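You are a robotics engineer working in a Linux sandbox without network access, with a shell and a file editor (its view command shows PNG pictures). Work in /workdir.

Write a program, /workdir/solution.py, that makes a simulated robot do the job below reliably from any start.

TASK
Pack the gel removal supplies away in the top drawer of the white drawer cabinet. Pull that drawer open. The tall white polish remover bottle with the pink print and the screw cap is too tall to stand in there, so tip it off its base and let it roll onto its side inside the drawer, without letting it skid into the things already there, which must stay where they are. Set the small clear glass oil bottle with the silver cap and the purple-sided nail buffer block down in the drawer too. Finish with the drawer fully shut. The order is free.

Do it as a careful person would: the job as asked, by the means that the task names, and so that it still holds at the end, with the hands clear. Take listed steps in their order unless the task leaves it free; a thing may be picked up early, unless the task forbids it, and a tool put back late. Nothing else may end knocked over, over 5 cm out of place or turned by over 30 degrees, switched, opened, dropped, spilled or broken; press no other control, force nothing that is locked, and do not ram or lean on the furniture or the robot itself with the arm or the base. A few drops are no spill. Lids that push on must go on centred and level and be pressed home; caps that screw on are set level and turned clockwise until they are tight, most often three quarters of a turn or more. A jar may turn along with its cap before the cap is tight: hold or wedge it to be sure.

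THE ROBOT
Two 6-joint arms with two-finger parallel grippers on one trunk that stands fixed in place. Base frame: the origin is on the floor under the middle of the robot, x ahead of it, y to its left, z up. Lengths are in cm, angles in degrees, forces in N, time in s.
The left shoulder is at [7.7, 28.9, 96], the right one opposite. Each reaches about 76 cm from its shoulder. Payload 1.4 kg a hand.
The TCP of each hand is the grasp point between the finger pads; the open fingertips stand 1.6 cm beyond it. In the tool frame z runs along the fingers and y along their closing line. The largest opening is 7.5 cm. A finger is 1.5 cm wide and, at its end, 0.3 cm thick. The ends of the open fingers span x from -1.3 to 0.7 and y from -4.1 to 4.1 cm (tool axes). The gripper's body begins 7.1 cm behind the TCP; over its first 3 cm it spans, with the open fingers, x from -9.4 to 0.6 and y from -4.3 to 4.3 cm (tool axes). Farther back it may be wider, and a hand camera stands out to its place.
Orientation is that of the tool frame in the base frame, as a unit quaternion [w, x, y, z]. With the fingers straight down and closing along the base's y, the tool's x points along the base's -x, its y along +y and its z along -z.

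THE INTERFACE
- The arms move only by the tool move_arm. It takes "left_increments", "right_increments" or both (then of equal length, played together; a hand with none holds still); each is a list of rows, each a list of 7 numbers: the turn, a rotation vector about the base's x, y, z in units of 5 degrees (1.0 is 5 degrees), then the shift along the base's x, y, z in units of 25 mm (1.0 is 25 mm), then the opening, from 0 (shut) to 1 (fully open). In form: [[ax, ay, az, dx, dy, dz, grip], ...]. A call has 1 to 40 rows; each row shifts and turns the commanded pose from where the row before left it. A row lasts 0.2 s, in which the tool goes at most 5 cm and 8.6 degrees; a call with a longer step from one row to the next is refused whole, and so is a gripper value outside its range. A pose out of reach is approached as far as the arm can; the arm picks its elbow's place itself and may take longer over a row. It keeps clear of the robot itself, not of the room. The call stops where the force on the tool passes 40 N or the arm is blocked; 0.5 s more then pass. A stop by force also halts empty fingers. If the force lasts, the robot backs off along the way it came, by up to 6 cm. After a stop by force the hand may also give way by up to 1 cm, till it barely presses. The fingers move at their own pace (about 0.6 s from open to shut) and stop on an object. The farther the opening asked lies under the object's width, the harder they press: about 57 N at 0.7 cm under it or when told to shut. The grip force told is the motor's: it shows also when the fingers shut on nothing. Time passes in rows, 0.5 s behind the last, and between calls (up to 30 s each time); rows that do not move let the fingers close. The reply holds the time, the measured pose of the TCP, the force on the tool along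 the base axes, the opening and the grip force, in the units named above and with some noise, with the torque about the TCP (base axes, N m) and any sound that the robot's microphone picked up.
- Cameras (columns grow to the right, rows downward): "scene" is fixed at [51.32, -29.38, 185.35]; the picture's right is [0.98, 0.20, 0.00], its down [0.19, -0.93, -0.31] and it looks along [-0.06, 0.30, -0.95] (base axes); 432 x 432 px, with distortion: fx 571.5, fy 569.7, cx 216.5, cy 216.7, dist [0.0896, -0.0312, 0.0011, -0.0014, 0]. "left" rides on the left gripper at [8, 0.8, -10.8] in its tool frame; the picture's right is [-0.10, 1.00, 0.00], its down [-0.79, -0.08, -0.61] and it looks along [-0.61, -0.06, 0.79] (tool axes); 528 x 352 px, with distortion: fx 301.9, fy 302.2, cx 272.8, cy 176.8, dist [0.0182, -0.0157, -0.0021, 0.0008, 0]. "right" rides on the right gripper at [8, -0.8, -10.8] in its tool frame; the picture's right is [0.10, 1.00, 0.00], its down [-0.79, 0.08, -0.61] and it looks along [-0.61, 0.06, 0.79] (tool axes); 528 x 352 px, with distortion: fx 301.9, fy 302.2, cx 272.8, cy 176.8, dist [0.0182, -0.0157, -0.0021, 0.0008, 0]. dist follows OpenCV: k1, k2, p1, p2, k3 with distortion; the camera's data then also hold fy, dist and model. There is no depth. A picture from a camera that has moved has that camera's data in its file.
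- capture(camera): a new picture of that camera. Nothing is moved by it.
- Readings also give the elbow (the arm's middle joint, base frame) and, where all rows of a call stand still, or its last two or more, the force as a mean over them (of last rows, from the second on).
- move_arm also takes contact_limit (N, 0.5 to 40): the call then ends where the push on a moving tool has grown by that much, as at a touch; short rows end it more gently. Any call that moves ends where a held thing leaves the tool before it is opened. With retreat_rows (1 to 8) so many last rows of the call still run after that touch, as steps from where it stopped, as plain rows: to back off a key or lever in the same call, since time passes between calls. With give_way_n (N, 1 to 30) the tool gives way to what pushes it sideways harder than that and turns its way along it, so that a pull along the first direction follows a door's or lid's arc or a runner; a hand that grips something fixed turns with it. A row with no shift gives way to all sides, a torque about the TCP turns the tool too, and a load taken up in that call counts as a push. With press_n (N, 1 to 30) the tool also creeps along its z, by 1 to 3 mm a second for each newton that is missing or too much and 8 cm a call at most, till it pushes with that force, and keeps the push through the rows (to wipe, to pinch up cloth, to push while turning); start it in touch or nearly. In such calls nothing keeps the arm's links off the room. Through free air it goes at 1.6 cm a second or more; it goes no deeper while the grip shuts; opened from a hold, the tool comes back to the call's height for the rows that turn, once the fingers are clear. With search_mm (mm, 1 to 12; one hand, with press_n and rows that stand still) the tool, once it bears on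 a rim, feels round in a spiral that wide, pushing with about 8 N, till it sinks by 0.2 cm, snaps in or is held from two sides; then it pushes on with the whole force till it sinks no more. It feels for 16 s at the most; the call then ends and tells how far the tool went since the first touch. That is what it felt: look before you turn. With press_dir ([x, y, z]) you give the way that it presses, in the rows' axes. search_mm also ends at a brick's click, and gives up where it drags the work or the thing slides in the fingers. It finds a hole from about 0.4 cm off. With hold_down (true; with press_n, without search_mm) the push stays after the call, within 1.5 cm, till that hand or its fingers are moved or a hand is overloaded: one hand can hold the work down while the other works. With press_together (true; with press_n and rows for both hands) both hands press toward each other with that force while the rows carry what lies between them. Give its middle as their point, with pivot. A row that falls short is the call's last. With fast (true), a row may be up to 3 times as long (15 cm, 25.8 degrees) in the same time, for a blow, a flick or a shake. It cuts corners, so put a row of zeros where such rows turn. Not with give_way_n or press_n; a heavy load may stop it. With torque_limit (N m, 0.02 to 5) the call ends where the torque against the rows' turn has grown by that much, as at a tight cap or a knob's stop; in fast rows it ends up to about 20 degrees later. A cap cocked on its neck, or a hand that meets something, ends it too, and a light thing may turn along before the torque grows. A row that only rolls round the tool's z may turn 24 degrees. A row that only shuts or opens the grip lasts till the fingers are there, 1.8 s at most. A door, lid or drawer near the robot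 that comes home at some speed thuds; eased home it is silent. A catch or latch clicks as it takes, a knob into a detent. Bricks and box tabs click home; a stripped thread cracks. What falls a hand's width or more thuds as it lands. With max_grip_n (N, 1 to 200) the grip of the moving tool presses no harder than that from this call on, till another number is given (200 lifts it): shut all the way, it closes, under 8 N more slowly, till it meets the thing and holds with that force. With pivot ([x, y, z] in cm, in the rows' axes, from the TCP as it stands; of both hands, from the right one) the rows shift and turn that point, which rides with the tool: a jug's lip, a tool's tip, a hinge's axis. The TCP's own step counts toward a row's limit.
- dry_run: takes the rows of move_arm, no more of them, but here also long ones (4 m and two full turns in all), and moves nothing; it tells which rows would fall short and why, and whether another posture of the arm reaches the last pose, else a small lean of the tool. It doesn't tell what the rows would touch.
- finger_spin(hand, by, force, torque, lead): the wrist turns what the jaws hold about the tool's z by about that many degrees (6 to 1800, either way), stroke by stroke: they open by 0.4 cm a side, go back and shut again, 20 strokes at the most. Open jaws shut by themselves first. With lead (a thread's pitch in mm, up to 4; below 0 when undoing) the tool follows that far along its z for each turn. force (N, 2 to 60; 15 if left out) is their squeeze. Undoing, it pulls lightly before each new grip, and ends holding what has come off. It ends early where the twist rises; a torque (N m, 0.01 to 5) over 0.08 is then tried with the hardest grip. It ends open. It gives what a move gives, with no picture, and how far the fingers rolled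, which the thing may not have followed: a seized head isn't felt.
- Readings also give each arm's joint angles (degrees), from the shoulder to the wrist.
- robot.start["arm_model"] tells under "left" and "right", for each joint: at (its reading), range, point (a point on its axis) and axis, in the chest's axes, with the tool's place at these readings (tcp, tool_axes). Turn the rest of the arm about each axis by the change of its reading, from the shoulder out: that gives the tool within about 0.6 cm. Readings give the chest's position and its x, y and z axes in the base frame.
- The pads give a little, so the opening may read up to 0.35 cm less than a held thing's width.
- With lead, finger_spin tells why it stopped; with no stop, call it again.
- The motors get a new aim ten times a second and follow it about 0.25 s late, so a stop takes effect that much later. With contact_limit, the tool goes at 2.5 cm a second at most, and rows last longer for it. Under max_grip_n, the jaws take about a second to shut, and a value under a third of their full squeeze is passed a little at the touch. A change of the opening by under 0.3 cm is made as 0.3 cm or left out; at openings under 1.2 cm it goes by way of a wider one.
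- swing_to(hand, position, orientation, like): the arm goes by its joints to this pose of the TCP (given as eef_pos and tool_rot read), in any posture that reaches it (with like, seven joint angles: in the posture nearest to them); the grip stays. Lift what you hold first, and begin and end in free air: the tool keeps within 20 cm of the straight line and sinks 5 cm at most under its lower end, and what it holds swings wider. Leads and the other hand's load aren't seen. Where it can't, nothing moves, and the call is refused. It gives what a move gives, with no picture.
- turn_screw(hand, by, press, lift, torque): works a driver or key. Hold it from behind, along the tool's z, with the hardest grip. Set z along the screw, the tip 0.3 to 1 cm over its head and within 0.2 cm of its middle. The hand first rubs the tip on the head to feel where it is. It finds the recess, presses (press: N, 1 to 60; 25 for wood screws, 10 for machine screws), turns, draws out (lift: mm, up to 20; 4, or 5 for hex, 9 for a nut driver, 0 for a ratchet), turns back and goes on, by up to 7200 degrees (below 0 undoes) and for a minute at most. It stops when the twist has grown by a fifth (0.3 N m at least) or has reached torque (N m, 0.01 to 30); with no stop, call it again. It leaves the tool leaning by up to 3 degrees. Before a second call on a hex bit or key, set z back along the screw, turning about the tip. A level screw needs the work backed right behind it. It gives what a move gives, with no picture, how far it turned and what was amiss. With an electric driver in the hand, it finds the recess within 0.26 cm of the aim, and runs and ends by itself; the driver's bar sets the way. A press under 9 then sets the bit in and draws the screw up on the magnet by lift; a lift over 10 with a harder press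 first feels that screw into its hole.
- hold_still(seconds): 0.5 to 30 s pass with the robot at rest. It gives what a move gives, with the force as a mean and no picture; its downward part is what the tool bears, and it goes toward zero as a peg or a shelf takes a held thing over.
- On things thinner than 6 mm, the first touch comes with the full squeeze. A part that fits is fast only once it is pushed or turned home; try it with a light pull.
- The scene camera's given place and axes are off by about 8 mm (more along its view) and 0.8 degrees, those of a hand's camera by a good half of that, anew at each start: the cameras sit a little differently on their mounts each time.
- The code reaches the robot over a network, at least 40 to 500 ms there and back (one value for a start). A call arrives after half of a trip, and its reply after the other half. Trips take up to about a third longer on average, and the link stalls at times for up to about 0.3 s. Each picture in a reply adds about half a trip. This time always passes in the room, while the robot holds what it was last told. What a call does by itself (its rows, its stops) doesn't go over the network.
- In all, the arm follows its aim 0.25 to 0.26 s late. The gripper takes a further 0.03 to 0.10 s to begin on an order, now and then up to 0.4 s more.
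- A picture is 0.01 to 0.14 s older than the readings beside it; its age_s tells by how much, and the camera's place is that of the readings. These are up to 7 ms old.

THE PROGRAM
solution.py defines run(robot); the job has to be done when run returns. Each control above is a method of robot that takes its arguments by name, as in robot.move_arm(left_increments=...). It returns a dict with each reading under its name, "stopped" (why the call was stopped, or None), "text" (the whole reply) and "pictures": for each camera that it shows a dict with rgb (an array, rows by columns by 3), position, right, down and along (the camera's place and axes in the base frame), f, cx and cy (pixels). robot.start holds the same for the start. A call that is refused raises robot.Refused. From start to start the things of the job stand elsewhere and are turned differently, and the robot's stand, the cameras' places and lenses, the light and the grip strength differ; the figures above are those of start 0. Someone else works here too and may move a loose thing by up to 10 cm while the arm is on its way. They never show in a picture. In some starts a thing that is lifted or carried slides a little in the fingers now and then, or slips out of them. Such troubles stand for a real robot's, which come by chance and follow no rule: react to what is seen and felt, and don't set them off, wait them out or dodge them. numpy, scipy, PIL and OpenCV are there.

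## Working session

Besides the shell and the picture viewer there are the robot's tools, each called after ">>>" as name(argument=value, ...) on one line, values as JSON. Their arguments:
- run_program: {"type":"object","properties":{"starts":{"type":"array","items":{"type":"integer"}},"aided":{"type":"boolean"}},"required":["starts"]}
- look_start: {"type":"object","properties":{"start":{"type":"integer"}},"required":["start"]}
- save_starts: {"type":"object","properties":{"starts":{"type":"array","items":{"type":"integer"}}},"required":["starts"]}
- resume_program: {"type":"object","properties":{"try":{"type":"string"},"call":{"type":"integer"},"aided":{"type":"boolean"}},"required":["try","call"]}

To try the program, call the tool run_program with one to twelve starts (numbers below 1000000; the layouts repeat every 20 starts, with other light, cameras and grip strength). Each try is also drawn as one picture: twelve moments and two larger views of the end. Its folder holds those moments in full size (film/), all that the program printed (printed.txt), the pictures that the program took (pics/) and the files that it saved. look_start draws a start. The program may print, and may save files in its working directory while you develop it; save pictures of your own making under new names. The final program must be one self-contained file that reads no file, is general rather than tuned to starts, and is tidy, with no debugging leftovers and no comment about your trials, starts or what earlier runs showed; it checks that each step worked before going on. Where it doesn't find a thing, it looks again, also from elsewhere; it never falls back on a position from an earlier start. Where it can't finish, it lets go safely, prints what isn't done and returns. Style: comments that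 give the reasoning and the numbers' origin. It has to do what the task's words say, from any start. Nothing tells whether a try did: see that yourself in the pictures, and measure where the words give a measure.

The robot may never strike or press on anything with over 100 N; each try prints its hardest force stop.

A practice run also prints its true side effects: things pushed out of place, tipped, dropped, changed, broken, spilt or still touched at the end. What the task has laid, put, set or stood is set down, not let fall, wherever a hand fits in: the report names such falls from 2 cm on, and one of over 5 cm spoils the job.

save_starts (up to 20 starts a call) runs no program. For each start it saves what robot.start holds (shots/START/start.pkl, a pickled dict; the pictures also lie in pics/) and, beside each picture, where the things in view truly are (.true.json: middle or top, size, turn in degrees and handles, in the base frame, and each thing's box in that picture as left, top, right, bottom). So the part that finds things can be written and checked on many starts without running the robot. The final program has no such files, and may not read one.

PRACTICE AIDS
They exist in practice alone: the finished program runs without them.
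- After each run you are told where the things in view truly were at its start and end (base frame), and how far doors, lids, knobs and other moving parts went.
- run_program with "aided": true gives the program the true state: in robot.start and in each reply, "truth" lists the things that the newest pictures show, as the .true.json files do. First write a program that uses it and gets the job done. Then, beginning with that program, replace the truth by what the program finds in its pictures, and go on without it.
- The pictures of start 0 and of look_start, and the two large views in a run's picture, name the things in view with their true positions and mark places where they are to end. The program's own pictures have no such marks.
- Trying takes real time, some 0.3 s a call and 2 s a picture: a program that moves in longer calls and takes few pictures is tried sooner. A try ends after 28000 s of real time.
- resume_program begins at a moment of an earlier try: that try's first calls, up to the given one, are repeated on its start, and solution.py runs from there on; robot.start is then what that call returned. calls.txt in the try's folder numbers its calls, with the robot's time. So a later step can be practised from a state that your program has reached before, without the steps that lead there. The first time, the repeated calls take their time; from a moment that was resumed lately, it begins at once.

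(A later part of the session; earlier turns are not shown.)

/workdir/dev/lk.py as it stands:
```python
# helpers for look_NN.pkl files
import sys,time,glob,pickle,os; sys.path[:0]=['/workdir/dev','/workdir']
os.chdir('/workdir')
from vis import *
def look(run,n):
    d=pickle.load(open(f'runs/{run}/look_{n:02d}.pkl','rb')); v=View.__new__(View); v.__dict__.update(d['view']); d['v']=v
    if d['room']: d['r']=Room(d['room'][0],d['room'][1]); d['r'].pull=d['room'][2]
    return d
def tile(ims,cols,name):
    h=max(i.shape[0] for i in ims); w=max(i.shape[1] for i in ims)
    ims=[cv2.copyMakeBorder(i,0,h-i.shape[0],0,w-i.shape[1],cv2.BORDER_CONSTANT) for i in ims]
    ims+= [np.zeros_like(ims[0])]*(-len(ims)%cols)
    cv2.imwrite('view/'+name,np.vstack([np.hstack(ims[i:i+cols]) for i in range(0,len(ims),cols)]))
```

>>> run_program(starts=[163,164,165,166,167,169,171,172], aided=true)

```text
start 163: the program ran to its end; ended at 417 s after 153 calls; force stops 0; side effects: none; picture: runs/051_start163/film.png
truly, at the start (base frame, cm): top drawer middle [78.5, -8.0, 58.9], slid to 0.0 (shut 0.0, open 41.5); polish remover bottle middle [49.9, 44.3, 82.6], turned -180.0 degrees; cuticle oil bottle middle [43.0, 44.6, 78.6], turned -90.0 degrees; nail buffer middle [43.4, 23.7, 76.6], turned 134.0 degrees; lid middle [49.9, 44.3, 88.7], turned -180.0 degrees; oil brush cap middle [43.0, 44.6, 80.2], turned -90.0 degrees; lint-free wipe middle [61.9, 36.1, 76.1], its own corners [[59.3, 39.9, 76.1], [58.6, 33.9, 76.2], [64.5, 32.4, 76.1], [65.1, 38.4, 76.2]], 100% lying open; desk towel middle [64.9, 24.1, 76.3], its own corners [[59.6, 29.6, 76.1], [59.4, 29.1, 76.3], [59.6, 29.0, 76.5], [60.0, 29.4, 76.6]], 28% lying open
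truly, at the end (base frame, cm): top drawer middle [78.5, -8.0, 58.9], slid to 0.0 (shut 0.0, open 41.5); polish remover bottle middle [86.7, 2.0, 58.9], turned 98.0 degrees; nail buffer middle [84.3, -13.5, 57.2], turned -91.0 degrees; lint-free wipe middle [61.9, 36.1, 76.1], its own corners [[59.3, 39.9, 76.1], [58.6, 33.9, 76.2], [64.5, 32.4, 76.1], [65.1, 38.4, 76.2]], 100% lying open; lint-free wipe middle [63.5, 44.8, 76.1], its own corners [[59.7, 47.4, 76.1], [61.2, 41.5, 76.1], [67.2, 42.1, 76.1], [65.8, 48.0, 76.1]], 100% lying open; swatch stick middle [65.5, 60.3, 76.5], turned 86.0 degrees; desk towel middle [64.9, 24.1, 76.3], its own corners [[59.6, 29.6, 76.1], [59.4, 29.1, 76.3], [59.6, 29.0, 76.5], [60.0, 29.4, 76.6]], 28% lying open; sanding bit middle [71.3, 32.5, 77.6], turned to 0.0 degrees (shut 0.0, open 360.0); swatch tray middle [68.0, 60.5, 76.4], turned -90.0 degrees; swatch stick middle [68.2, 60.5, 76.5], turned 91.0 degrees
truly, parts that move: top drawer slides from 0 (shut) to 415 (open) mm: 0 at the start, 0 to 315.7 on the way, 0 at the end; second drawer slides from 0 (shut) to 415 (open) mm: 0 at the start, 0 to 0 on the way, 0 at the end; sanding bit turns from 0 (shut) to 360 (open) degrees: 0 at the start, 0 to 0 on the way, 0 at the end; third drawer slides from 0 (shut) to 415 (open) mm: 0 at the start, 0 to 0 on the way, 0 at the end; fourth drawer slides from 0 (shut) to 415 (open) mm: 0 at the start, 0 to 0 on the way, 0 at the end
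laying: there is no place for it within reach
All three things are in the drawer, and it is shut.

start 164: the program ran to its end; ended at 530 s after 175 calls; force stops 0; side effects: none; picture: runs/051_start164/film.png
truly, at the start (base frame, cm): top drawer middle [83.5, -13.0, 58.9], slid to 0.0 (shut 0.0, open 41.5); polish remover bottle middle [56.2, 29.3, 82.6], turned -92.0 degrees; cuticle oil bottle middle [48.0, 32.2, 78.6], turned -90.0 degrees; nail buffer middle [39.7, 21.6, 76.6], turned -158.0 degrees; oil brush cap middle [48.0, 32.2, 80.2], turned -90.0 degrees; lid middle [56.2, 29.3, 88.7], turned -92.0 degrees
truly, at the end (base frame, cm): top drawer middle [83.4, -13.0, 58.9], slid to 0.02 (shut 0.0, open 41.5); cuticle oil bottle middle [98.6, -18.4, 59.1], turned 1.0 degrees; lint-free wipe middle [68.5, 39.8, 76.1], its own corners [[64.7, 42.4, 76.1], [66.1, 36.5, 76.1], [72.2, 37.2, 76.1], [70.8, 43.0, 76.1]], 100% lying open; lint-free wipe middle [66.9, 31.1, 76.1], its own corners [[64.2, 34.9, 76.1], [63.6, 28.9, 76.2], [69.5, 27.4, 76.1], [70.1, 33.4, 76.2]], 100% lying open; swatch stick middle [70.5, 55.3, 76.5], turned 86.0 degrees
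truly, parts that move: top drawer slides from 0 (shut) to 415 (open) mm: 0 at the start, 0 to 367.8 on the way, 0.2 at the end; second drawer slides from 0 (shut) to 415 (open) mm: 0 at the start, 0 to 0 on the way, 0 at the end; third drawer slides from 0 (shut) to 415 (open) mm: 0 at the start, 0 to 0 on the way, 0 at the end; fourth drawer slides from 0 (shut) to 415 (open) mm: 0 at the start, 0 to 0 on the way, 0 at the end; sanding bit turns from 0 (shut) to 360 (open) degrees: 0 at the start, 0 to 0 on the way, 0 at the end
nail buffer: it doesn't show as it was
All three things are in the drawer, and it is shut.

start 165: the program ran to its end; ended at 498 s after 161 calls; force stops 0; side effects: none; picture: runs/051_start165/film.png
truly, at the start (base frame, cm): top drawer middle [83.5, -8.0, 58.9], slid to 0.0 (shut 0.0, open 41.5); polish remover bottle middle [46.4, 21.1, 82.6], turned -38.0 degrees; cuticle oil bottle middle [54.3, 33.0, 78.6], turned -90.0 degrees; nail buffer middle [46.5, 31.5, 76.6], turned -93.0 degrees; lid middle [46.4, 21.1, 88.7], turned -38.0 degrees; oil brush cap middle [54.3, 33.0, 80.2], turned -90.0 degrees; desk towel middle [69.9, 24.1, 76.3], its own corners [[64.6, 29.6, 76.1], [64.4, 29.1, 76.3], [64.6, 29.0, 76.5], [65.0, 29.5, 76.6]], 28% lying open; lint-free wipe middle [66.9, 36.1, 76.1], its own corners [[64.2, 39.9, 76.1], [63.6, 33.9, 76.2], [69.5, 32.4, 76.1], [70.1, 38.4, 76.2]], 100% lying open
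truly, at the end (base frame, cm): top drawer middle [83.5, -8.0, 58.9], slid to 0.0 (shut 0.0, open 41.5); cuticle oil bottle middle [97.0, -15.0, 59.1], turned -28.0 degrees; lint-free wipe middle [66.9, 36.1, 76.1], its own corners [[64.2, 39.9, 76.1], [63.6, 33.9, 76.2], [69.5, 32.4, 76.1], [70.1, 38.4, 76.2]], 100% lying open; lint-free wipe middle [68.5, 44.8, 76.1], its own corners [[64.7, 47.4, 76.1], [66.1, 41.5, 76.1], [72.2, 42.2, 76.1], [70.8, 48.0, 76.1]], 100% lying open
truly, parts that move: top drawer slides from 0 (shut) to 415 (open) mm: 0 at the start, 0 to 368.3 on the way, 0 at the end; second drawer slides from 0 (shut) to 415 (open) mm: 0 at the start, 0 to 0 on the way, 0 at the end; third drawer slides from 0 (shut) to 415 (open) mm: 0 at the start, 0 to 0 on the way, 0 at the end; fourth drawer slides from 0 (shut) to 415 (open) mm: 0 at the start, 0 to 0 on the way, 0 at the end; sanding bit turns from 0 (shut) to 360 (open) degrees: 0 at the start, 0 to 0 on the way, 0 at the end
All three things are in the drawer, and it is shut.

start 166: the program ran to its end; ended at 593 s after 189 calls; force stops 0; side effects: none; picture: runs/051_start166/film.png
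truly, at the start (base frame, cm): top drawer middle [83.5, -13.0, 58.9], slid to 0.0 (shut 0.0, open 41.5); polish remover bottle middle [56.2, 15.3, 82.6], turned -146.0 degrees; cuticle oil bottle middle [48.0, 24.3, 78.6], turned -90.0 degrees; nail buffer middle [46.6, 18.9, 76.6], turned -95.0 degrees; lid middle [56.2, 15.3, 88.7], turned -146.0 degrees; oil brush cap middle [48.0, 24.3, 80.2], turned -90.0 degrees
truly, at the end (base frame, cm): top drawer middle [83.5, -13.0, 58.9], slid to 0.0 (shut 0.0, open 41.5); polish remover bottle middle [94.0, -5.7, 58.9], turned -100.0 degrees; cuticle oil bottle middle [44.9, 20.5, 77.7], turned 76.0 degrees; nail buffer middle [89.7, -18.2, 57.2], turned -59.0 degrees; oil brush cap middle [44.9, 18.8, 77.7], turned 90.0 degrees; lint-free wipe middle [68.5, 39.8, 76.1], its own corners [[64.7, 42.4, 76.1], [66.2, 36.5, 76.1], [72.2, 37.1, 76.1], [70.8, 43.0, 76.1]], 100% lying open; lint-free wipe middle [66.9, 31.1, 76.1], its own corners [[64.3, 34.9, 76.1], [63.6, 28.9, 76.2], [69.5, 27.4, 76.1], [70.1, 33.4, 76.2]], 100% lying open
truly, parts that move: top drawer slides from 0 (shut) to 415 (open) mm: 0 at the start, 0 to 365.9 on the way, 0 at the end; second drawer slides from 0 (shut) to 415 (open) mm: 0 at the start, 0 to 0 on the way, 0 at the end; third drawer slides from 0 (shut) to 415 (open) mm: 0 at the start, 0 to 0 on the way, 0 at the end; fourth drawer slides from 0 (shut) to 415 (open) mm: 0 at the start, 0 to 0 on the way, 0 at the end; sanding bit turns from 0 (shut) to 360 (open) degrees: 0 at the start, 0 to 0 on the way, 0 at the end
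oil bottle: it doesn't show as it was
oil bottle: it doesn't show as it was
oil bottle: the planned grip can't be taken where it lies
oil bottle: it doesn't lie as thought
oil bottle: it doesn't lie as thought
oil bottle: it doesn't lie as thought
oil bottle: it doesn't lie as thought
oil bottle: it doesn't lie as thought
Not done: the oil bottle isn't packed as it should be.

start 167: the program ran to its end; ended at 578 s after 189 calls; force stops 0; side effects: none; picture: runs/051_start167/film.png
truly, at the start (base frame, cm): top drawer middle [83.5, -8.0, 58.9], slid to 0.0 (shut 0.0, open 41.5); polish remover bottle middle [54.1, 24.6, 82.6], turned 136.0 degrees; cuticle oil bottle middle [55.3, 33.0, 78.6], turned -90.0 degrees; nail buffer middle [41.9, 32.8, 76.6], turned 45.0 degrees; lid middle [54.1, 24.6, 88.7], turned 136.0 degrees; oil brush cap middle [55.3, 33.0, 80.2], turned -90.0 degrees
truly, at the end (base frame, cm): top drawer middle [83.5, -8.0, 58.9], slid to 0.0 (shut 0.0, open 41.5); polish remover bottle middle [94.1, 3.5, 58.9], turned 93.0 degrees; cuticle oil bottle middle [96.5, -6.6, 59.1], turned -137.0 degrees; nail buffer middle [87.0, -7.0, 57.2], turned -30.0 degrees; lint-free wipe middle [66.9, 36.1, 76.1], its own corners [[64.2, 39.9, 76.1], [63.6, 33.9, 76.2], [69.5, 32.4, 76.1], [70.1, 38.4, 76.2]], 100% lying open; lint-free wipe middle [68.5, 44.8, 76.1], its own corners [[64.7, 47.4, 76.1], [66.1, 41.5, 76.1], [72.2, 42.2, 76.1], [70.8, 48.0, 76.1]], 100% lying open
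truly, parts that move: top drawer slides from 0 (shut) to 415 (open) mm: 0 at the start, 0 to 362.6 on the way, 0 at the end; second drawer slides from 0 (shut) to 415 (open) mm: 0 at the start, 0 to 0 on the way, 0 at the end; third drawer slides from 0 (shut) to 415 (open) mm: 0 at the start, 0 to 0 on the way, 0 at the end; fourth drawer slides from 0 (shut) to 415 (open) mm: 0 at the start, 0 to 0 on the way, 0 at the end; sanding bit turns from 0 (shut) to 360 (open) degrees: 0 at the start, 0 to 0 on the way, 0 at the end
nail buffer: it doesn't lie as thought
All three things are in the drawer, and it is shut.

start 169: the program ran to its end; ended at 662 s after 231 calls; force stops 0; side effects: none; picture: runs/051_start169/film.png
truly, at the start (base frame, cm): top drawer middle [83.5, -8.0, 58.9], slid to 0.0 (shut 0.0, open 41.5); polish remover bottle middle [38.9, 45.2, 82.6], turned -96.0 degrees; cuticle oil bottle middle [48.0, 47.5, 78.6], turned -90.0 degrees; nail buffer middle [44.0, 29.0, 76.6], turned 145.0 degrees; lid middle [38.9, 45.2, 88.7], turned -96.0 degrees; oil brush cap middle [48.0, 47.5, 80.2], turned -90.0 degrees; lint-free wipe middle [66.9, 36.1, 76.1], its own corners [[64.3, 39.9, 76.1], [63.6, 33.9, 76.2], [69.5, 32.4, 76.1], [70.1, 38.4, 76.2]], 100% lying open; desk towel middle [69.9, 24.1, 76.3], its own corners [[64.6, 29.6, 76.1], [64.4, 29.1, 76.3], [64.6, 29.0, 76.5], [65.0, 29.4, 76.6]], 28% lying open
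truly, at the end (base frame, cm): top drawer middle [83.4, -8.0, 58.9], slid to 0.03 (shut 0.0, open 41.5); nail buffer middle [86.5, -9.0, 57.2], turned 150.0 degrees; lint-free wipe middle [66.9, 36.1, 76.1], its own corners [[64.3, 39.9, 76.1], [63.6, 33.9, 76.2], [69.5, 32.4, 76.1], [70.1, 38.4, 76.2]], 100% lying open; lint-free wipe middle [68.5, 44.8, 76.1], its own corners [[64.7, 47.4, 76.1], [66.2, 41.5, 76.1], [72.2, 42.1, 76.1], [70.8, 48.0, 76.1]], 100% lying open
truly, parts that move: top drawer slides from 0 (shut) to 415 (open) mm: 0 at the start, 0 to 349.9 on the way, 0.3 at the end; second drawer slides from 0 (shut) to 415 (open) mm: 0 at the start, 0 to 0 on the way, 0 at the end; sanding bit turns from 0 (shut) to 360 (open) degrees: 0 at the start, 0 to 0 on the way, 0 at the end; third drawer slides from 0 (shut) to 415 (open) mm: 0 at the start, 0 to 0 on the way, 0 at the end; fourth drawer slides from 0 (shut) to 415 (open) mm: 0 at the start, 0 to 0 on the way, 0 at the end
polish remover bottle: it doesn't show as it was
All three things are in the drawer, and it is shut.

start 171: the program ran to its end; ended at 565 s after 183 calls; force stops 0; side effects: none; picture: runs/051_start171/film.png
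truly, at the start (base frame, cm): top drawer middle [88.5, -28.0, 58.9], slid to 0.0 (shut 0.0, open 41.5); polish remover bottle middle [56.7, 19.3, 82.6], turned -99.0 degrees; cuticle oil bottle middle [53.0, 31.3, 78.6], turned -90.0 degrees; nail buffer middle [45.0, 17.7, 76.6], turned 174.0 degrees; lid middle [56.7, 19.3, 88.7], turned -99.0 degrees; oil brush cap middle [53.0, 31.3, 80.2], turned -90.0 degrees
truly, at the end (base frame, cm): top drawer middle [88.4, -28.0, 58.9], slid to 0.08 (shut 0.0, open 41.5); polish remover bottle middle [98.9, -23.4, 58.9], turned 75.0 degrees; cuticle oil bottle middle [91.5, -31.3, 59.1], turned 89.0 degrees
truly, parts that move: top drawer slides from 0 (shut) to 415 (open) mm: 0 at the start, 0 to 365.3 on the way, 0.8 at the end; second drawer slides from 0 (shut) to 415 (open) mm: 0 at the start, 0 to 0 on the way, 0 at the end; third drawer slides from 0 (shut) to 415 (open) mm: 0 at the start, 0 to 0 on the way, 0 at the end; fourth drawer slides from 0 (shut) to 415 (open) mm: 0 at the start, 0 to 0 on the way, 0 at the end; sanding bit turns from 0 (shut) to 360 (open) degrees: 0 at the start, 0 to 0 on the way, 0 at the end
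All three things are in the drawer, and it is shut.

start 172: the program ran to its end; ended at 509 s after 175 calls; force stops 0; side effects: none; picture: runs/051_start172/film.png
truly, at the start (base frame, cm): top drawer middle [83.5, -18.0, 58.9], slid to 0.0 (shut 0.0, open 41.5); polish remover bottle middle [45.4, 22.2, 82.6], turned -27.0 degrees; cuticle oil bottle middle [53.0, 23.0, 78.6], turned -90.0 degrees; nail buffer middle [50.1, 13.1, 76.6], turned -107.0 degrees; lid middle [45.4, 22.2, 88.7], turned -27.0 degrees; oil brush cap middle [53.0, 23.0, 80.2], turned -90.0 degrees
truly, at the end (base frame, cm): top drawer middle [83.5, -18.0, 58.9], slid to 0.0 (shut 0.0, open 41.5); cuticle oil bottle middle [97.5, -21.0, 59.1], turned 16.0 degrees; lint-free wipe middle [68.5, 34.8, 76.1], its own corners [[64.7, 37.4, 76.1], [66.2, 31.5, 76.1], [72.2, 32.1, 76.1], [70.8, 38.0, 76.1]], 100% lying open; lint-free wipe middle [66.9, 26.1, 76.1], its own corners [[64.2, 29.9, 76.1], [63.6, 23.9, 76.2], [69.5, 22.4, 76.1], [70.1, 28.4, 76.2]], 100% lying open; swatch stick middle [70.5, 50.3, 76.5], turned 86.0 degrees
truly, parts that move: top drawer slides from 0 (shut) to 415 (open) mm: 0 at the start, 0 to 356.1 on the way, 0 at the end; second drawer slides from 0 (shut) to 415 (open) mm: 0 at the start, 0 to 0 on the way, 0 at the end; third drawer slides from 0 (shut) to 415 (open) mm: 0 at the start, 0 to 0 on the way, 0 at the end; fourth drawer slides from 0 (shut) to 415 (open) mm: 0 at the start, 0 to 0 on the way, 0 at the end; sanding bit turns from 0 (shut) to 360 (open) degrees: 0 at the start, 0 to 0 on the way, 0 at the end
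nail buffer: it doesn't lie as thought
All three things are in the drawer, and it is shut.
```

```bash
cd /workdir; cut -c1-170 runs/051_start166/log.txt | sed 's/{.*//' | grep -v -i "^ *move\|^ *follow" | tail -150 | head -110
```

```text
270 touched [ 0.   -0.07 -0.24] F [-1.1, 0.3, 5.6]
273 fingers left (4.66,) -> 4.64 at [-22.24  27.68  77.64] slack [ 0.05 -0.01 -0.01]
276 == done nail buffer cpu 5 pull 37.1 
276 plan oil bottle cost 9.5 ('left', array([ 0.,  0., -1.]), np.float64(3.5), 'lean', 90, 'z', 78)
276 plan nail buffer cost 1.0 ('right', array([ 0.25,  0.43, -0.87]), np.float64(2.7), 'lean', 0.0, 'z', 57)
276 plan nail buffer cost 2.3 ('right', array([ 0.25,  0.43, -0.87]), np.float64(2.7), 'lean', 0.0, 'z', 57)
276 plan oil bottle cost 7.9 ('left', array([ 0.67,  0.37, -0.64]), np.float64(3.5), 'lean', 0, 'z', 80)
276 planned in 13.0
276 == nail buffer
298 look 15 right at [-24.26  23.17  85.29] z [ 0.25  0.44 -0.86]
298   PUT nai left meant [-21.5   27.73  76.41] desk err [ 0.12  0.15 -0.19] tilt 0
298    oil 0.42 ok [-17.99  45.97  77.68] h 3.5 yaw -155 sight 0.98 err [-0.66  2.37 -0.02] tilt 90
298    nai 0.49 ok [-21.79  28.96  76.85] h 1.3 yaw 61 sight 1.00 err [-0.17  1.39  0.25] tilt 0
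301 look 16 right at [-23.08  26.43  81.42] z [ 0.25  0.44 -0.87]
301    oil 0.29 no [-14.49  46.33  77.93] h 3.5 yaw -26 sight 1.00 err [2.85 2.71 0.23] tilt 90
301    nai 0.47 ok [-21.87  28.83  76.96] h 1.3 yaw 60 sight 1.00 err [-0.25  1.25  0.36] tilt 0
307 touched [0.02 0.17 0.17] F [-6.3, -8.2, 2.5]
312 fingers right (0, 8.0) -> 2.22 at [-22.15  28.68  78.27] slack [-0.07  0.19  0.09]
329 touched [ 0.1   0.05 -0.2 ] F [-6.0, -2.3, 6.1]
332 fingers right (4.62,) -> 4.6 at [-10.68  -5.94  58.44] slack [-0.07  0.19  0.09]
338 look 17 right at [-21.92  -2.93  90.04] z [-0.05  0.16 -0.99]
338   PUT nai right meant [-10.05  -5.95  57.  ] in err [ 0.56 -0.19 -0.2 ] tilt 0
338   seen 0.45 [ 0.35 -0.46 -0.68] [ 0.27 -1.35  0.85] pull 37.1 true handle [-36.34  -0.72  60.7 ] 36.48
338    pol 0.52 ok [-6.46  7.32 59.36] h 4.8 yaw -11 sight 1.00 err [-0.18  0.54  0.46] tilt 90
338    nai 0.48 ok [-10.81  -5.27  56.99] h 1.3 yaw 120 sight 1.00 err [-0.21  0.49 -0.21] tilt 0
338   contents [(array([-19.77,  -6.5 ]), array([4.4 , 3.15])), (array([-23.41,   3.56]), array([8.94, 4.23])), (array([-24.77,  -6.5 ]), array([4.4 , 3.15]))]
338 == done nail buffer cpu 9 pull 37.1 
338 plan oil bottle cost 7.6 ('left', array([ 0.67,  0.37, -0.64]), np.float64(3.5), 'lean', 0, 'z', 80)
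338 planned in 4.6
338 == oil bottle
338 RAISED by 28.0 from 50.0
351 look 18 left at [-20.83  42.64  86.36] z [ 0.33  0.19 -0.93]
351    oil 0.44 ok [-18.28  43.16  77.61] h 3.5 yaw -152 sight 1.00 err [-0.97 -0.44 -0.09] tilt 90
355 look 19 left at [-18.59  42.88  81.97] z [ 0.34  0.17 -0.93]
355 PRINT oil bottle: it doesn't show as it was
358 == FAILED oil bottle cpu 3 pull 37.1 
358 planned in 0.0
358 == looking
362 look 20 left at [-37.43  46.56 104.47] z [ 0.35  0.   -0.94]
362    pol 0.46 ok [-7.24  7.88 58.54] h 4.8 yaw -10 sight 1.00 err [-0.95  1.11 -0.36] tilt 90
362    nai 0.44 ok [-11.82  -4.07  56.79] h 1.3 yaw 122 sight 1.00 err [-1.21  1.69 -0.41] tilt 0
362    oil 0.50 ok [-18.48  43.48  77.46] h 3.5 yaw -150 sight 1.00 err [-1.17 -0.12 -0.24] tilt 90
362 == done looking cpu 3 pull 37.1 
362 plan oil bottle cost 8.6 ('left', array([ 0.61,  0.35, -0.71]), np.float64(3.5), 'lean', 0, 'z', 80)
362 planned in 5.9
362 == oil bottle
362 RAISED by 23.0 from 45.0
373 look 21 left at [-20.8   42.27  86.61] z [ 0.32  0.19 -0.93]
373    oil 0.45 ok [-18.31  43.16  77.59] h 3.5 yaw -152 sight 1.00 err [-1.   -0.44 -0.11] tilt 90
376 look 22 left at [-18.85  42.75  81.71] z [ 0.33  0.18 -0.93]
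376    oil 0.24 no [-23.06  45.45  77.66] h 3.5 yaw 120 sight 1.00 err [-5.74  1.88 -0.04] tilt 90
376 PRINT oil bottle: it doesn't show as it was
379 == FAILED oil bottle cpu 2 pull 37.1 
379 planned in 0.0
379 == looking
382 look 23 left at [-30.38  34.2   98.06] z [ 0.12  0.12 -0.98]
382    oil 0.34 no [-18.    42.98  77.49] h 3.5 yaw -152 sight 1.00 err [-0.69 -0.62 -0.21] tilt 90
386 look 24 left at [-37.13  26.39 100.72] z [ 0.43  0.25 -0.87]
386    pol 0.26 no [-6.14  6.39 58.56] h 4.8 yaw -10 sight 0.32 err [ 0.14 -0.38 -0.34] tilt 90
386    oil 0.29 no [-18.24  42.69  78.  ] h 3.5 yaw -152 sight 1.00 err [-0.93 -0.91  0.3 ] tilt 90
391 look 25 left at [-30.96  42.32 104.66] z [ 0.3   0.17 -0.94]
391    oil 0.38 ok [-18.37  43.28  77.85] h 3.5 yaw -151 sight 0.82 err [-1.06 -0.32  0.15] tilt 90
399 look 26 right at [-22.83 -10.48  89.76] z [-0.09 -0.15 -0.99]
399   seen 0.50 [ 0.06 -0.32 -1.08] [-0.19 -0.62  0.23] pull 37.1 true handle [-36.34  -0.72  60.7 ] 36.48
399    pol 0.44 ok [-6.32  7.86 58.83] h 4.8 yaw -10 sight 0.95 err [-0.03  1.09 -0.07] tilt 90
399    nai 0.44 ok [-10.81  -4.88  56.99] h 1.3 yaw 120 sight 1.00 err [-0.2   0.87 -0.21] tilt 0
399    oil 0.24 no [-29.99 -10.19  58.33] h 3.5 yaw 89 sight 1.00 err [-13.01 -53.71 -19.37] tilt 90
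399   contents [(array([-19.77,  -6.37]), array([4.15, 3.15])), (array([-23.6 ,   4.87]), array([10.42,  4.18])), (array([-24.71,  -6.41]), array([3.24, 4.21]))]
406 look 27 right at [-12.8   18.    97.78] z [ 0.56  0.33 -0.76]
406    oil 0.41 ok [-18.17  44.87  77.79] h 3.5 yaw -155 sight 1.00 err [-0.85  1.27  0.09] tilt 90
406 == done looking cpu 11 pull 37.1 
406 plan oil bottle cost 8.5 ('left', array([ 0.74,  0.34, -0.57]), np.float64(3.5), 'lean', 0, 'z', 80)
406 planned in 6.1
406 == oil bottle
406 RAISED by 33.0 from 55.0
421 look 28 left at [-20.54  43.98  86.54] z [ 0.34  0.16 -0.93]
421    oil 0.45 ok [-18.13  43.16  77.48] h 3.5 yaw -151 sight 1.00 err [-0.82 -0.44 -0.22] tilt 90
421 PRINT oil bottle: the planned grip can't be taken where it lies
424 == FAILED oil bottle cpu 2 pull 37.1 
424 plan oil bottle cost 9.2 ('left', array([ 0.,  0., -1.]), np.float64(3.5), 'lean', 90, 'z', 78)
424 planned in 4.0
424 == oil bottle
424 RAISED by 0.0 from 0.0
431 look 29 left at [-17.45  43.55  87.44] z [ 0.01  0.   -1.  ]
431    oil 0.54 ok [-18.32  43.34  77.57] h 3.5 yaw -152 sight 1.00 err [-1.01 -0.26 -0.13] tilt 90
434 look 30 left at [-17.36  43.74  82.13] z [ 0. -0. -1.]
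434    oil 0.52 ok [-18.22  43.28  77.53] h 3.5 yaw -152 sight 1.00 err [-0.9  -0.32 -0.17] tilt 90
441 fingers left (0, 30.0) -> 3.47 at [-17.66  43.75  77.92] slack [0.01 0.1  0.05]
454 touched [-0.07  0.03 -0.22] F [2.7, 0.9, 4.6]
458 fingers left (5.87,) -> 5.85 at [-19.06  32.64  77.91] slack [0.01 0.1  0.05]
460 == done oil bottle cpu 4 pull 37.1 
460 plan oil bottle cost 3.9 ('left', array([ 0.  ,  0.17, -0.98]), np.float64(3.5), 'lean', 0, 'z', 80)
460 planned in 5.8
460 == oil bottle
460 RAISED by 0.0 from -10.0
473 look 31 left at [-19.18  31.38  87.1 ] z [-0.01  0.17 -0.98]
473   PUT oil left meant [-19.07  31.83  77.53] desk err [ 0.08 -1.06 -0.17] tilt 90
473    nai 0.42 ok [-11.52  -4.48  57.1 ] h 1.3 yaw 118 sight 1.00 err [-0.91  1.28 -0.1 ] tilt 0
473    oil 0.52 ok [-19.23  35.19  77.43] h 3.5 yaw 87 sight 0.94 err [-0.06  2.3  -0.27] tilt 90
473 PRINT oil bottle: it doesn't lie as thought
477 == FAILED oil bottle cpu 2 pull 37.1 
477 plan oil bottle cost 3.7 ('left', array([-0.01, -0.17, -0.98]), np.float64(3.5), 'lean', 0, 'z', 80)
477 planned in 6.4
477 == oil bottle
477 RAISED by 0.0 from -10.0
490 look 32 left at [-19.25  35.73  87.  ] z [-0.01 -0.17 -0.99]
490    oil 0.51 ok [-19.03  32.07  77.38] h 3.5 yaw -90 sight 0.98 err [ 0.12 -0.82 -0.32] tilt 90
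490 PRINT oil bottle: it doesn't lie as thought
493 == FAILED oil bottle cpu 1 pull 37.1 
493 plan oil bottle cost 3.7 ('left', array([-0.  ,  0.17, -0.98]), np.float64(3.5), 'lean', 0, 'z', 80)
```

```bash
cd /workdir; cat src/60_plans.py
```

```text
# --------------------------------------------------------------------------
# Choosing grips, places and paths.  Every plan has a cost; the cheapest is
# taken, and one that can't be carried out costs infinitely much.  Costs only
# rank plans: 1 is about the worth of 1 cm of clearance or 40 degrees of tilt.
# --------------------------------------------------------------------------

FINGERTIP = 1.6         # the fingertips stand this far beyond the TCP
STAND_OFF = 9.0         # a thing is looked at from this far back along the fingers
HANDLE_GAP = 3.6        # round the 1.2 cm bar; the far finger still fits between bar and drawer front
HANDLE_CLEAR = 3.5      # drawn back by this much, the fingertips are clear of the bar
RELAY = 2.0             # the cost of setting a thing down on the way
PICK_SPARE = 3.5        # the fingers come down this much wider than a thing
FORK_GAP = 1.7          # well under the 2.8 cm of the remover's cap


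def risk(clearance, wanted=3.0, least=0.7):
    """The cost of having little room.  The hand is placed to about 0.5 cm."""
    return np.where(clearance > least, np.maximum(wanted - clearance, 0) ** 2, np.inf)


def open_for(width, spare):
    return min(FULL_GAP, width + spare)


class Grips:
    """Candidate poses of the tool on a thing, with the width gripped and a cost for each."""

    def __init__(self, p, tilt, towards, width, cost, aside=0.0):
        self.R = turn(2, towards) @ turn(0, aside) @ leaning(tilt, 0.0)
        self.p, self.width = np.broadcast_to(p, (len(tilt), 3)), np.broadcast_to(width, len(tilt))
        # The trailing camera looks 22 degrees flatter than the fingers, and a flat view tells the range badly.
        self.cost = cost + np.maximum(tilt - 35, 0) / 8


def grips_on(thing):
    """The fingers close on two opposite faces, along a level line, or round the remover."""
    foot = thing.centre - UP * thing.height / 2
    if thing.name == REMOVER and not thing.lying:
        # On the straight wall, just under the shoulder; the cap then stays short of the palm.
        tilt, towards = grid(range(0, 61, 5), range(-180, 180, 15))
        return Grips(foot + 8.0 * UP, tilt, towards, 4.8, (tilt / 50) ** 2)
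    box = thing.box()
    if thing.name == OIL and not thing.lying:
        # On two faces of the glass, which leaves the cap alone; so low that all of the pads bear on it.
        tilt, quarter = grid(range(-20, 51, 5), range(4))
        return Grips(foot + 2.7 * UP, tilt, box.yaw + 90 * quarter, 3.5, (tilt / 40) ** 2)
    if thing.lying:
        # A lying bottle is taken across, best where an upright one is taken.  The round remover also
        # lets the hand lean aside, to reach farther, till at 20 degrees the lower fingertip meets the desk.
        heights, asides = ((8.0, 5.5), range(-20, 21, 10)) if thing.name == REMOVER else ([2.7], [0])
        tilt, half, height, aside = grid(range(-50, 61, 5), range(2), heights, asides)
        axis = thing.axes[:, 2]
        towards = bearing(axis) + 180 * half
        over = (turn(2, towards) @ turn(0, aside))[:, :, 2]
        p = thing.centre + (height[:, None] - thing.size[2] / 2) * axis + 0.5 * over
        cost = (tilt / 60) ** 2 + (aside / 12) ** 2 + (heights[0] - height) / 3
        return Grips(p, tilt, towards, thing.size[0], cost, aside)
    tilt, quarter = grid(range(-20, 46, 5), range(4))
    width = 2 * box.half[(quarter.astype(int) + 1) % 2]
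    # The fingertips go down to the desk.  A leaning finger's lowest corner is its trailing one
    # (0.7 cm from the TCP) or its leading one (1.3 cm); the pads' middle is put over the buffer's.
    t = np.radians(tilt)
    lowest = FINGERTIP * np.cos(t) + np.maximum(0.7 * np.sin(t), -1.3 * np.sin(t))
    behind = 1.0 * np.sin(t) + 0.3 * np.cos(t)
    p = foot + lowest[:, None] * UP - behind[:, None] * heading(box.yaw + 90 * quarter)
    return Grips(p, tilt, box.yaw + 90 * quarter, width, (tilt / 30) ** 2 + (width - 2.7) / 3)


def pick_costs(hand, thing, grips):
    """From the clearance at the grip, on the way in, and with the thing lifted."""
    gap = open_for(grips.width.max(), PICK_SPARE - hand.room.leeway)
    free = np.full(len(grips.R), np.inf)
    for offset in (0.0, -0.5 * STAND_OFF * grips.R[:, :, 2], -STAND_OFF * grips.R[:, :, 2], 5.0 * UP):
        live = free > 0
        there = hand.quality((grips.p + offset)[live], grips.R[live], gap, without=[thing.name], graze=True)
        free[live] = np.minimum(free[live], there)
    # The two arms may differ by 2 or 3 cm on where a thing is, so some reach is kept in hand.
    outwards = unit((thing.centre - hand.arm.foot) * (1, 1, 0))
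    lacking = sum(hand.margin(grips.p + far * outwards, grips.R) <= 0 for far in (1, 2, 3))
    return risk(free) + grips.cost + 0.6 * lacking


def raising(hand, thing, p, R):
    """A turn about the closing line, as far as the arm allows, that lets the camera look down on a grip.

    In a flat view, a lying bottle shows end-on and looks like a standing one.
    """
    tilt = -np.degrees(np.arcsin(R[2, 0]))
    for raised in turn(1, np.arange(tilt - 22, 10, -5)) if thing.lying else []:
        if hand.quality(p - np.outer((STAND_OFF, 4.0), (R @ raised)[:, 2]), (R @ raised)[None], FULL_GAP,
                        without=[thing.name], graze=True).min() > 1.0:
            return raised
    return np.eye(3)


class Places:
    """Candidate poses of a thing that is set down with its middle over some spots, and a cost for each.

    A bottle may lean towards some bearings: on its base's edge, or at 90 degrees on its side.
    """

    def __init__(self, name, spots, cost, lean=0.0, towards=range(-180, 180, 15)):
        index, way, spin = grid(np.flatnonzero(np.isfinite(cost)), towards, range(0, 360, 90) if lean else [0])
        self.name, self.cost, self.lean = name, cost[index.astype(int)], lean
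        self.centre = spots[index.astype(int)] + UP * (np.abs(turn(1, lean)[2]) @ SIZE[name]) / 2
        self.axes = turn(2, way) @ turn(1, lean) @ turn(2, spin)

    def thing(self, i):
        return Thing(self.name, self.centre[i], self.axes[i])


def footroom(room, name, feet):
    """Free space round a thing that stands at these spots."""
    radius = SIZE[name][0] / 2 if name == REMOVER else np.hypot(*SIZE[name][:2]) / 2
    return np.min([b.distance(feet + 1.0 * UP) for b in room.obstacles(without=[name])], 0) - radius


def room_to_fall(room, feet):
    """Free space round the remover as it falls from these spots towards the cabinet.

    It turns about the far edge of its base, and its cap has to pass under the cabinet's upper rail.
    """
    radius, _, height = np.array(SIZE[REMOVER]) / [2, 2, 1]
    ahead = FRONT_U - room.to_room(feet)[..., 0] - radius
    rail = np.hypot(np.maximum(ahead, 0), GAP_TOP_Z - DRAWER_Z) - np.hypot(height, radius + 1.4)
    lane = feet[..., None, :] + np.arange(-1, 16, 2.0)[:, None] * room.axes[:, 0] + 1.0 * UP
    others = room.contents + [t.box() for name, t in room.things.items() if name != REMOVER]
    return np.min([b.distance(lane).min(-1) - radius for b in others] + [rail + 0.5], 0)


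def drawer_places(room, name, lean=0.0):
    """Spots on the free floor of the open drawer."""
    u, v = grid(np.arange(INSIDE_U - room.pull + 3, FRONT_U - 3, 1.5), np.arange(-10.5, 10.6, 1.5))
    feet = room.to_base(np.c_[u, v, np.full(len(u), DRAWER_Z)])
    free = footroom(room, name, feet)
    if name != REMOVER:
        return Places(name, feet, risk(free, 3.5, 1.2) / 2)
    # The bottle is to lie along the drawer, for so it can't roll when the drawer moves,
    # and to one side, which leaves room for the other things.
    cost = risk(np.minimum(free, room_to_fall(room, feet)), 3.5, 1.2) + np.abs(np.abs(v) - 7.0) / 4
    if lean:
        ahead = np.sin(np.radians(lean)) * SIZE[name][2] / 2
        return Places(name, feet + ahead * room.axes[:, 0], cost, lean, [room.yaw])
    return Places(name, feet, cost)


def desk_places(room, name, lean=0.0):
    """Spots on the bare part of the desk, best near its corner by the cabinet, which both arms reach."""
    u, v = grid((4.5, 6.5, 9, 12, 16, 20, 24), (5, 6.5, 9, 12, 16, 20, 25, 30, 35))
    feet = room.to_base(np.c_[DESK_U + u, DESK_V + v, np.full(len(u), DESK_Z)])
    # A tall thing keeps farther from the edges than a flat one, which can't topple off.
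    free = np.minimum(footroom(room, name, feet), np.minimum(u, v) - (1.0 if name == BUFFER else 2.7))
    if lean:
        free -= (SIZE[name][2] - SIZE[name][0]) / 2
    return Places(name, feet, risk(free, 4.0, 2.0) + (u + v) / 60, lean, range(-180, 180, 30))


def put_poses(hand, places, centre, axes, width):
    """Tool poses that put a thing, held as given in the tool's frame, at the places; and their costs."""
    R = places.axes @ axes.T
    p = places.centre - R @ centre
    # A bottle that leans or lies is let go between fingers that stand to its left and right.
    free = np.where((np.abs(R[:, 2, 1]) < 0.3) | (places.lean == 0), np.inf, 0.0)
    for rise in (0.0, 4.0, 9.0):
        live = free > 0
        there = hand.quality(p[live] + rise * UP, R[live], open_for(width, 2.0), without=[places.name], graze=True)
        free[live] = np.minimum(free[live], there)
    return p, R, risk(free) + places.cost


def in_tool(thing, p, R):
    """A thing's middle and axes in the tool's frame.  The round remover's y is taken along the closing line."""
    axes = R.T @ thing.axes
    if thing.name == REMOVER:
        axes = axes @ turn(2, bearing(axes[1]) - 90)
    return R.T @ (thing.centre - p), axes


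class Carry:
    """A plan to take a thing with one hand and one of its grips to one of some places.

    end is the thing as it is to rest in the drawer, after this carry or the next.
    """

    def __init__(self, cost=np.inf, hand=None, grips=None, i=None, places=None, end=None):
        self.cost, self.hand, self.places, self.end = cost, hand, places, end
        if hand:
            self.p, self.R, self.width = grips.p[i], grips.R[i], grips.width[i]


def carries(hand, thing, places, known):
    """For each place, the cheapest way of this hand to bring the thing there: costs, and which of the grips.

    What a place costs depends only on how the thing sits in the fingers; known keeps that between calls.
    """
    grips = grips_on(thing)
    picks = pick_costs(hand, thing, grips)
    costs, chosen = np.full(len(places.cost), np.inf), np.zeros(len(places.cost), int)
    for i in np.flatnonzero(np.isfinite(picks)):
        centre, axes = in_tool(thing, grips.p[i], grips.R[i])
        kind = (hand.name, *np.round(axes[:, 2], 2), *np.round(centre, 1), grips.width[i])
        if kind not in known:
            known[kind] = put_poses(hand, places, centre, axes, grips.width[i])[2]
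        better = picks[i] + known[kind] < costs
        costs[better], chosen[better] = picks[i] + known[kind][better], i
    return costs, chosen, grips


def plan_direct(hands, thing, places, known):
    """The cheapest single carry of a thing to one of the places."""
    best = Carry()
    for hand in hands:
        costs, chosen, grips = carries(hand, thing, places, known)
        if costs.size and costs.min() < best.cost:
            j = costs.argmin()
            best = Carry(costs[j], hand, grips, chosen[j], places, places.thing(j))
    return best


def plan_carry(hands, thing, goals, twice=False):
    """The next carry that brings a thing to one of the goals: directly, or by way of the desk, once or twice.

    On the desk it can be handed to the other arm, taken with another grip, turned round or stood up.
    """
    known = {}
    best = plan_direct(hands, thing, goals, known)
    for hand, lean in itertools.product(hands, (0, 90) if thing.lying else (0,)):
        if best.cost < RELAY + 0.5:
            break
        stops = desk_places(hand.room, thing.name, lean)
        costs, chosen, grips = carries(hand, thing, stops, {})
        ways = bearing(stops.axes[:, :, 2 if lean else 0]).round() % (360 if lean else SYMMETRY[thing.name])
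        looks = np.c_[stops.centre, ways]
        for _ in range(150):
            # The search for a way with two stops is slow, so it tries each bearing once and takes the first.
            if not costs.size or costs.min() + RELAY >= best.cost or twice and best.hand:
                break
            j = costs.argmin()
            alike = np.abs(looks - looks[j]).max(1) < 0.1
            there = stops.thing(j)
            onwards = plan_carry(hands, there, goals) if twice else plan_direct(hands, there, goals, known)
            if costs[j] + RELAY + onwards.cost < best.cost:
                stop = copy.copy(stops)
                stop.cost = np.where(alike, 0.0, stops.cost + 5.0)
                best = Carry(costs[j] + RELAY + onwards.cost, hand, grips, chosen[j], stop, onwards.end)
            costs[ways == ways[j] if twice else alike] = np.inf
    return best


def preceded(p, R, offset):
    """Paths with one more pose before them, from which they are begun."""
    return np.concatenate([(p[:, 0] + offset)[:, None], p], 1), np.concatenate([R[:, :1], R], 1)


def plan_pull(hand):
    """How this hand can draw the drawer out: cost, and tool poses from short of the handle to open.

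    One finger goes behind the bar and one before it.  The tool leans forward to
    reach the shut drawer and rises about the bar as it comes near the robot.
    """
    room = hand.room
    pull, first, last, roll, aside = grid(range(26, 38), range(25, 60, 5), (5, 12, 20, 30), (-90, 90), (-20, 0, 20))
    out = room.pull + np.linspace(0, 1, 9) * (pull[:, None] - room.pull)
    tilt = first[:, None] + out / pull[:, None] * (last - first)[:, None]
    R = leaning(tilt, room.yaw, roll[:, None]) @ turn(1, aside[:, None])
    p = room.to_base([0, 0, HANDLE_Z]) - out[..., None] * room.axes[:, 0]
    p, R = preceded(p, R, -8.0 * R[:, 0, :, 2])
    free = hand.quality(p, R, HANDLE_GAP, without=["drawer"], graze=True).min(1)
    # The aim runs ahead of the dragging drawer, and the hand has to come off the bar.
    for beyond in (2.0 * room.axes[:, 0], HANDLE_CLEAR * R[:, -1, :, 2]):
        free = np.minimum(free, hand.quality(p[:, -1] - beyond, R[:, -1], HANDLE_GAP, without=["drawer"]))
    # The farther out, the more free floor; 37 cm stays well short of the runners' end.
    cost = risk(free, 1.8, 0.4) + (37 - pull) / 3
    cost += np.abs(aside) / 15 + np.abs(first - 35) / 20 + np.abs(last - 20) / 30
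    i = cost.argmin()
    return cost[i], p[i], R[i]


def plan_tip(hand):
    """How this hand can push the standing remover over: cost, and tool poses from over it to past its balance.

    The fingers, a little open, are a fork for the cap: it can't slide off to the side, so the bottle
    falls straight along the drawer.  It is past its balance when the cap has gone about 5 cm.
    The cap's near side rises as the bottle tips.  The fork rises faster, for its friction would
    otherwise hold that side down, and the base would slide on the smooth floor.
    """
    room = hand.room
    cap = room.things[REMOVER].centre + (SIZE[REMOVER][2] / 2 - 1.0) * UP
    tilt, = grid(range(10, 61, 5))
    R = leaning(tilt, room.yaw)
    # The fingers' slanted edges touch, 1 cm up from their ends.
    touch = cap - 1.1 * room.axes[:, 0] - R @ [-1.9, 0.0, 0.6]
    p = touch[:, None] + np.array([(-2.5, 0, -1.3), (-1.0, 0, -1.3), (2.5, 0, 0.4), (7.0, 0, 0.4)]) @ room.axes.T
    p, R = preceded(p, np.repeat(R[:, None], 4, 1), 6.0 * UP - 2.0 * room.axes[:, 0])
    R[:, 0] = leaning(np.minimum(tilt, 22), room.yaw)       # steep enough for the camera to see the bottle's base
    cost = risk(hand.quality(p, R, FORK_GAP, without=[REMOVER]).min(1)) + np.abs(tilt - 40) / 30
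    i = cost.argmin()
    return cost[i], p[i], R[i]


def plan_push(hand):
    """How this hand can push the drawer in: cost, and tool poses from over its handle to its catch.

    The shut fingers press on the front, over the handle, where nothing can hook them on leaving.
    """
    room = hand.room
    first, last, roll, aside = grid((15, 25, 35, 45), range(30, 71, 10), range(-90, 91, 30), (-6, 0, 6))
    u = FRONT_U - np.linspace(room.pull + 2.5, CATCH, 9)
    R = leaning(last[:, None] + (u - FRONT_U) / 38 * (last - first)[:, None], room.yaw, roll[:, None])
    tips = room.to_base(np.stack(np.broadcast_arrays(u, aside[:, None], HANDLE_Z + 3.0), -1))
    p, R = preceded(tips - R @ [-0.3, 0.0, FINGERTIP], R, 4.0 * UP)
    # The front is meant to be touched, so the arm is checked as if it stayed 2 cm short of it.
    free = hand.quality(p[:, 2:] - 2.0 * room.axes[:, 0], R[:, 2:], 0.0, without=["drawer"]).min(1)
    free = np.minimum(free, hand.quality(p[:, :2], R[:, :2], 0.0).min(1))
    # To press the drawer home, the soft arm has to aim some cm beyond it.
    beyond = p[:, -1, None] + (CATCH + np.arange(4.0))[:, None] * room.axes[:, 0]
    lacking = (hand.margin(beyond, R[:, -1, None]) <= 0).sum(1)
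    cost = risk(free, 2.0, 0.4) + lacking ** 2 / 2 + np.abs(aside) / 20 + np.abs(last - 40) / 30
    i = cost.argmin()
    return cost[i], p[i], R[i]


def plan_view(hand, points, along, distance):
    """A pose from which the hand's camera sees points, as nearly along a direction as it can: cost and pose."""
    target = np.mean(points, 0)
    tilt, towards, roll, reach, high = grid(range(-10, 61, 10), range(-180, 180, 15), (-60, -30, 0, 30, 60),
                                            distance * np.array([0.7, 0.85, 1.0, 1.2]), (6, 15))
    R = leaning(tilt, towards, roll)
    # The fingers fill the picture's lower part, so the target is put some degrees over the camera's axis.
    sight = apply(R @ turn(1, high), hand.camera.axes[:, 2])
    eye = target - reach[:, None] * sight
    p = eye - R @ hand.camera.eye
    cost = np.degrees(np.arccos(np.clip(sight @ unit(along), -1, 1))) / 10 + np.abs(reach / distance - 1) * 3
    seen = hand.camera.shows(hand.camera.project((points - p[:, None]) @ R))
    cost += np.abs(roll) / 90 + 8 * (1 - seen.mean(1)) + np.where(hand.margin(p, R) > 7, 0, np.inf)
    few = np.argsort(cost)[:600]
    line = eye[few, None] + np.linspace(0, 0.8, 9)[:, None] * (target - eye[few])[:, None]
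    hidden = np.min([b.distance(line).min(1) for b in hand.room.supports() + hand.room.fixtures()], 0) < 2.0
    cost = cost[few] + risk(hand.quality(p[few], R[few], FULL_GAP), 4.0, 2.3) + np.where(hidden, np.inf, 0)
    i = few[cost.argmin()]
    return cost.min(), p[i], R[i]
```

```bash
cd /workdir; cut -c1-170 runs/051_start166/log.txt | sed 's/{.*//' | grep -v -i "^ *move\|^ *follow" | tail -42 | head -28; cat > dev/s36.py <<'E'
from lk import *
ims=[]
for run,n in [('051_start166',k) for k in (18,19,22,31,32,33)]:
    d=look(run,n); ims.append(np.ascontiguousarray(d['v'].rgb[...,::-1]))
tile(ims,3,'a.png')
E
python dev/s36.py; sed -n '/^class Thing/,/^class /p' src/30_room.py; grep -n "def note" -A22 src/30_room.py
```

```text
493 == FAILED oil bottle cpu 1 pull 37.1 
493 plan oil bottle cost 3.7 ('left', array([-0.  ,  0.17, -0.98]), np.float64(3.5), 'lean', 0, 'z', 80)
493 planned in 5.5
493 == oil bottle
493 RAISED by 0.0 from -10.0
505 look 33 left at [-18.84  31.43  87.06] z [-0.    0.17 -0.99]
505    nai 0.42 ok [-11.49  -4.54  57.07] h 1.3 yaw 118 sight 1.00 err [-0.88  1.22 -0.13] tilt 0
505    oil 0.51 ok [-19.21  35.19  77.44] h 3.5 yaw 88 sight 0.94 err [-0.05  2.29 -0.26] tilt 90
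505 PRINT oil bottle: it doesn't lie as thought
509 == FAILED oil bottle cpu 2 pull 37.1 
509 plan oil bottle cost 3.7 ('left', array([-0.01, -0.17, -0.98]), np.float64(3.5), 'lean', 0, 'z', 80)
509 planned in 6.5
509 == oil bottle
509 RAISED by 0.0 from -10.0
522 look 34 left at [-19.23  35.88  87.15] z [-0.01 -0.17 -0.98]
522    oil 0.51 ok [-19.01  32.17  77.14] h 3.5 yaw -90 sight 0.97 err [ 0.13 -0.73 -0.56] tilt 90
522 PRINT oil bottle: it doesn't lie as thought
526 == FAILED oil bottle cpu 1 pull 37.1 
526 plan oil bottle cost 3.7 ('left', array([-0.  ,  0.17, -0.98]), np.float64(3.5), 'lean', 0, 'z', 80)
526 planned in 6.1
526 == oil bottle
526 RAISED by 0.0 from -10.0
538 look 35 left at [-18.91  31.47  87.16] z [-0.    0.17 -0.99]
538    nai 0.43 ok [-11.46  -4.49  57.07] h 1.3 yaw 117 sight 1.00 err [-0.84  1.27 -0.13] tilt 0
538    oil 0.52 ok [-19.17  35.21  77.46] h 3.5 yaw 87 sight 0.94 err [-0.01  2.32 -0.24] tilt 90
538 PRINT oil bottle: it doesn't lie as thought
542 == FAILED oil bottle cpu 2 pull 37.1 
542 planned in 0.0
class Thing:
    """One of the three things: the middle of its bounding box and its own axes (base frame)."""

    def __init__(self, name, centre, axes):
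        self.name = name
        self.size = np.array(SIZE[name])
        self.centre = np.array(centre, float)
        self.axes = np.array(axes, float)

    @property
    def lying(self):
        return self.name != BUFFER and self.axes[2, 2] < 0.7

    @property
    def height(self):
        return self.size[np.abs(self.axes[2]).argmax()]

    def box(self, shrunk=0.0):
        standing = np.abs(self.axes[2]).argmax()
        a, b = [i for i in range(3) if i != standing]
        return Box(self.centre, self.size[[a, b, standing]] - 2 * shrunk, bearing(self.axes[:, a]))

    def balls(self):
        """Centres (base frame) and radii of balls that cover the thing."""
        radius = np.hypot(*self.size[:2]) / 2 if self.name != REMOVER else self.size[0] / 2 + 0.3
        reach = max(self.size[2] / 2 - radius / 2, 0)
        along = np.linspace(-reach, reach, 1 + int(2 * reach / radius))
        return self.centre + along[:, None] * self.axes[:, 2], np.full(len(along), radius)


143:    def note(self, thing):
144-        """Enter a thing as found, resting on the desk or the drawer's floor."""
145-        ground = DESK_Z if thing.centre[2] > DESK_Z - 4 else DRAWER_Z
146-        self.things[thing.name] = Thing(thing.name, [*thing.centre[:2], ground + thing.height / 2], thing.axes)
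147-        self.missing.pop(thing.name, None)
148-
149-
150-# --------------------------------------------------------------------------
151-# The things to pack.  A thing's own z runs from its base to its top.
152-# --------------------------------------------------------------------------
153-
154-REMOVER, OIL, BUFFER = "polish remover bottle", "oil bottle", "nail buffer"
155-SIZE = {REMOVER: (4.8, 4.8, 13.6), OIL: (3.5, 3.5, 7.2), BUFFER: (3.6, 2.7, 1.3)}
156-SYMMETRY = {REMOVER: 1, OIL: 90, BUFFER: 180}       # standing, it looks the same after so many degrees
157-
158-
159-class Thing:
160-    """One of the three things: the middle of its bounding box and its own axes (base frame)."""
161-
162-    def __init__(self, name, centre, axes):
163-        self.name = name
164-        self.size = np.array(SIZE[name])
165-        self.centre = np.array(centre, float)
```

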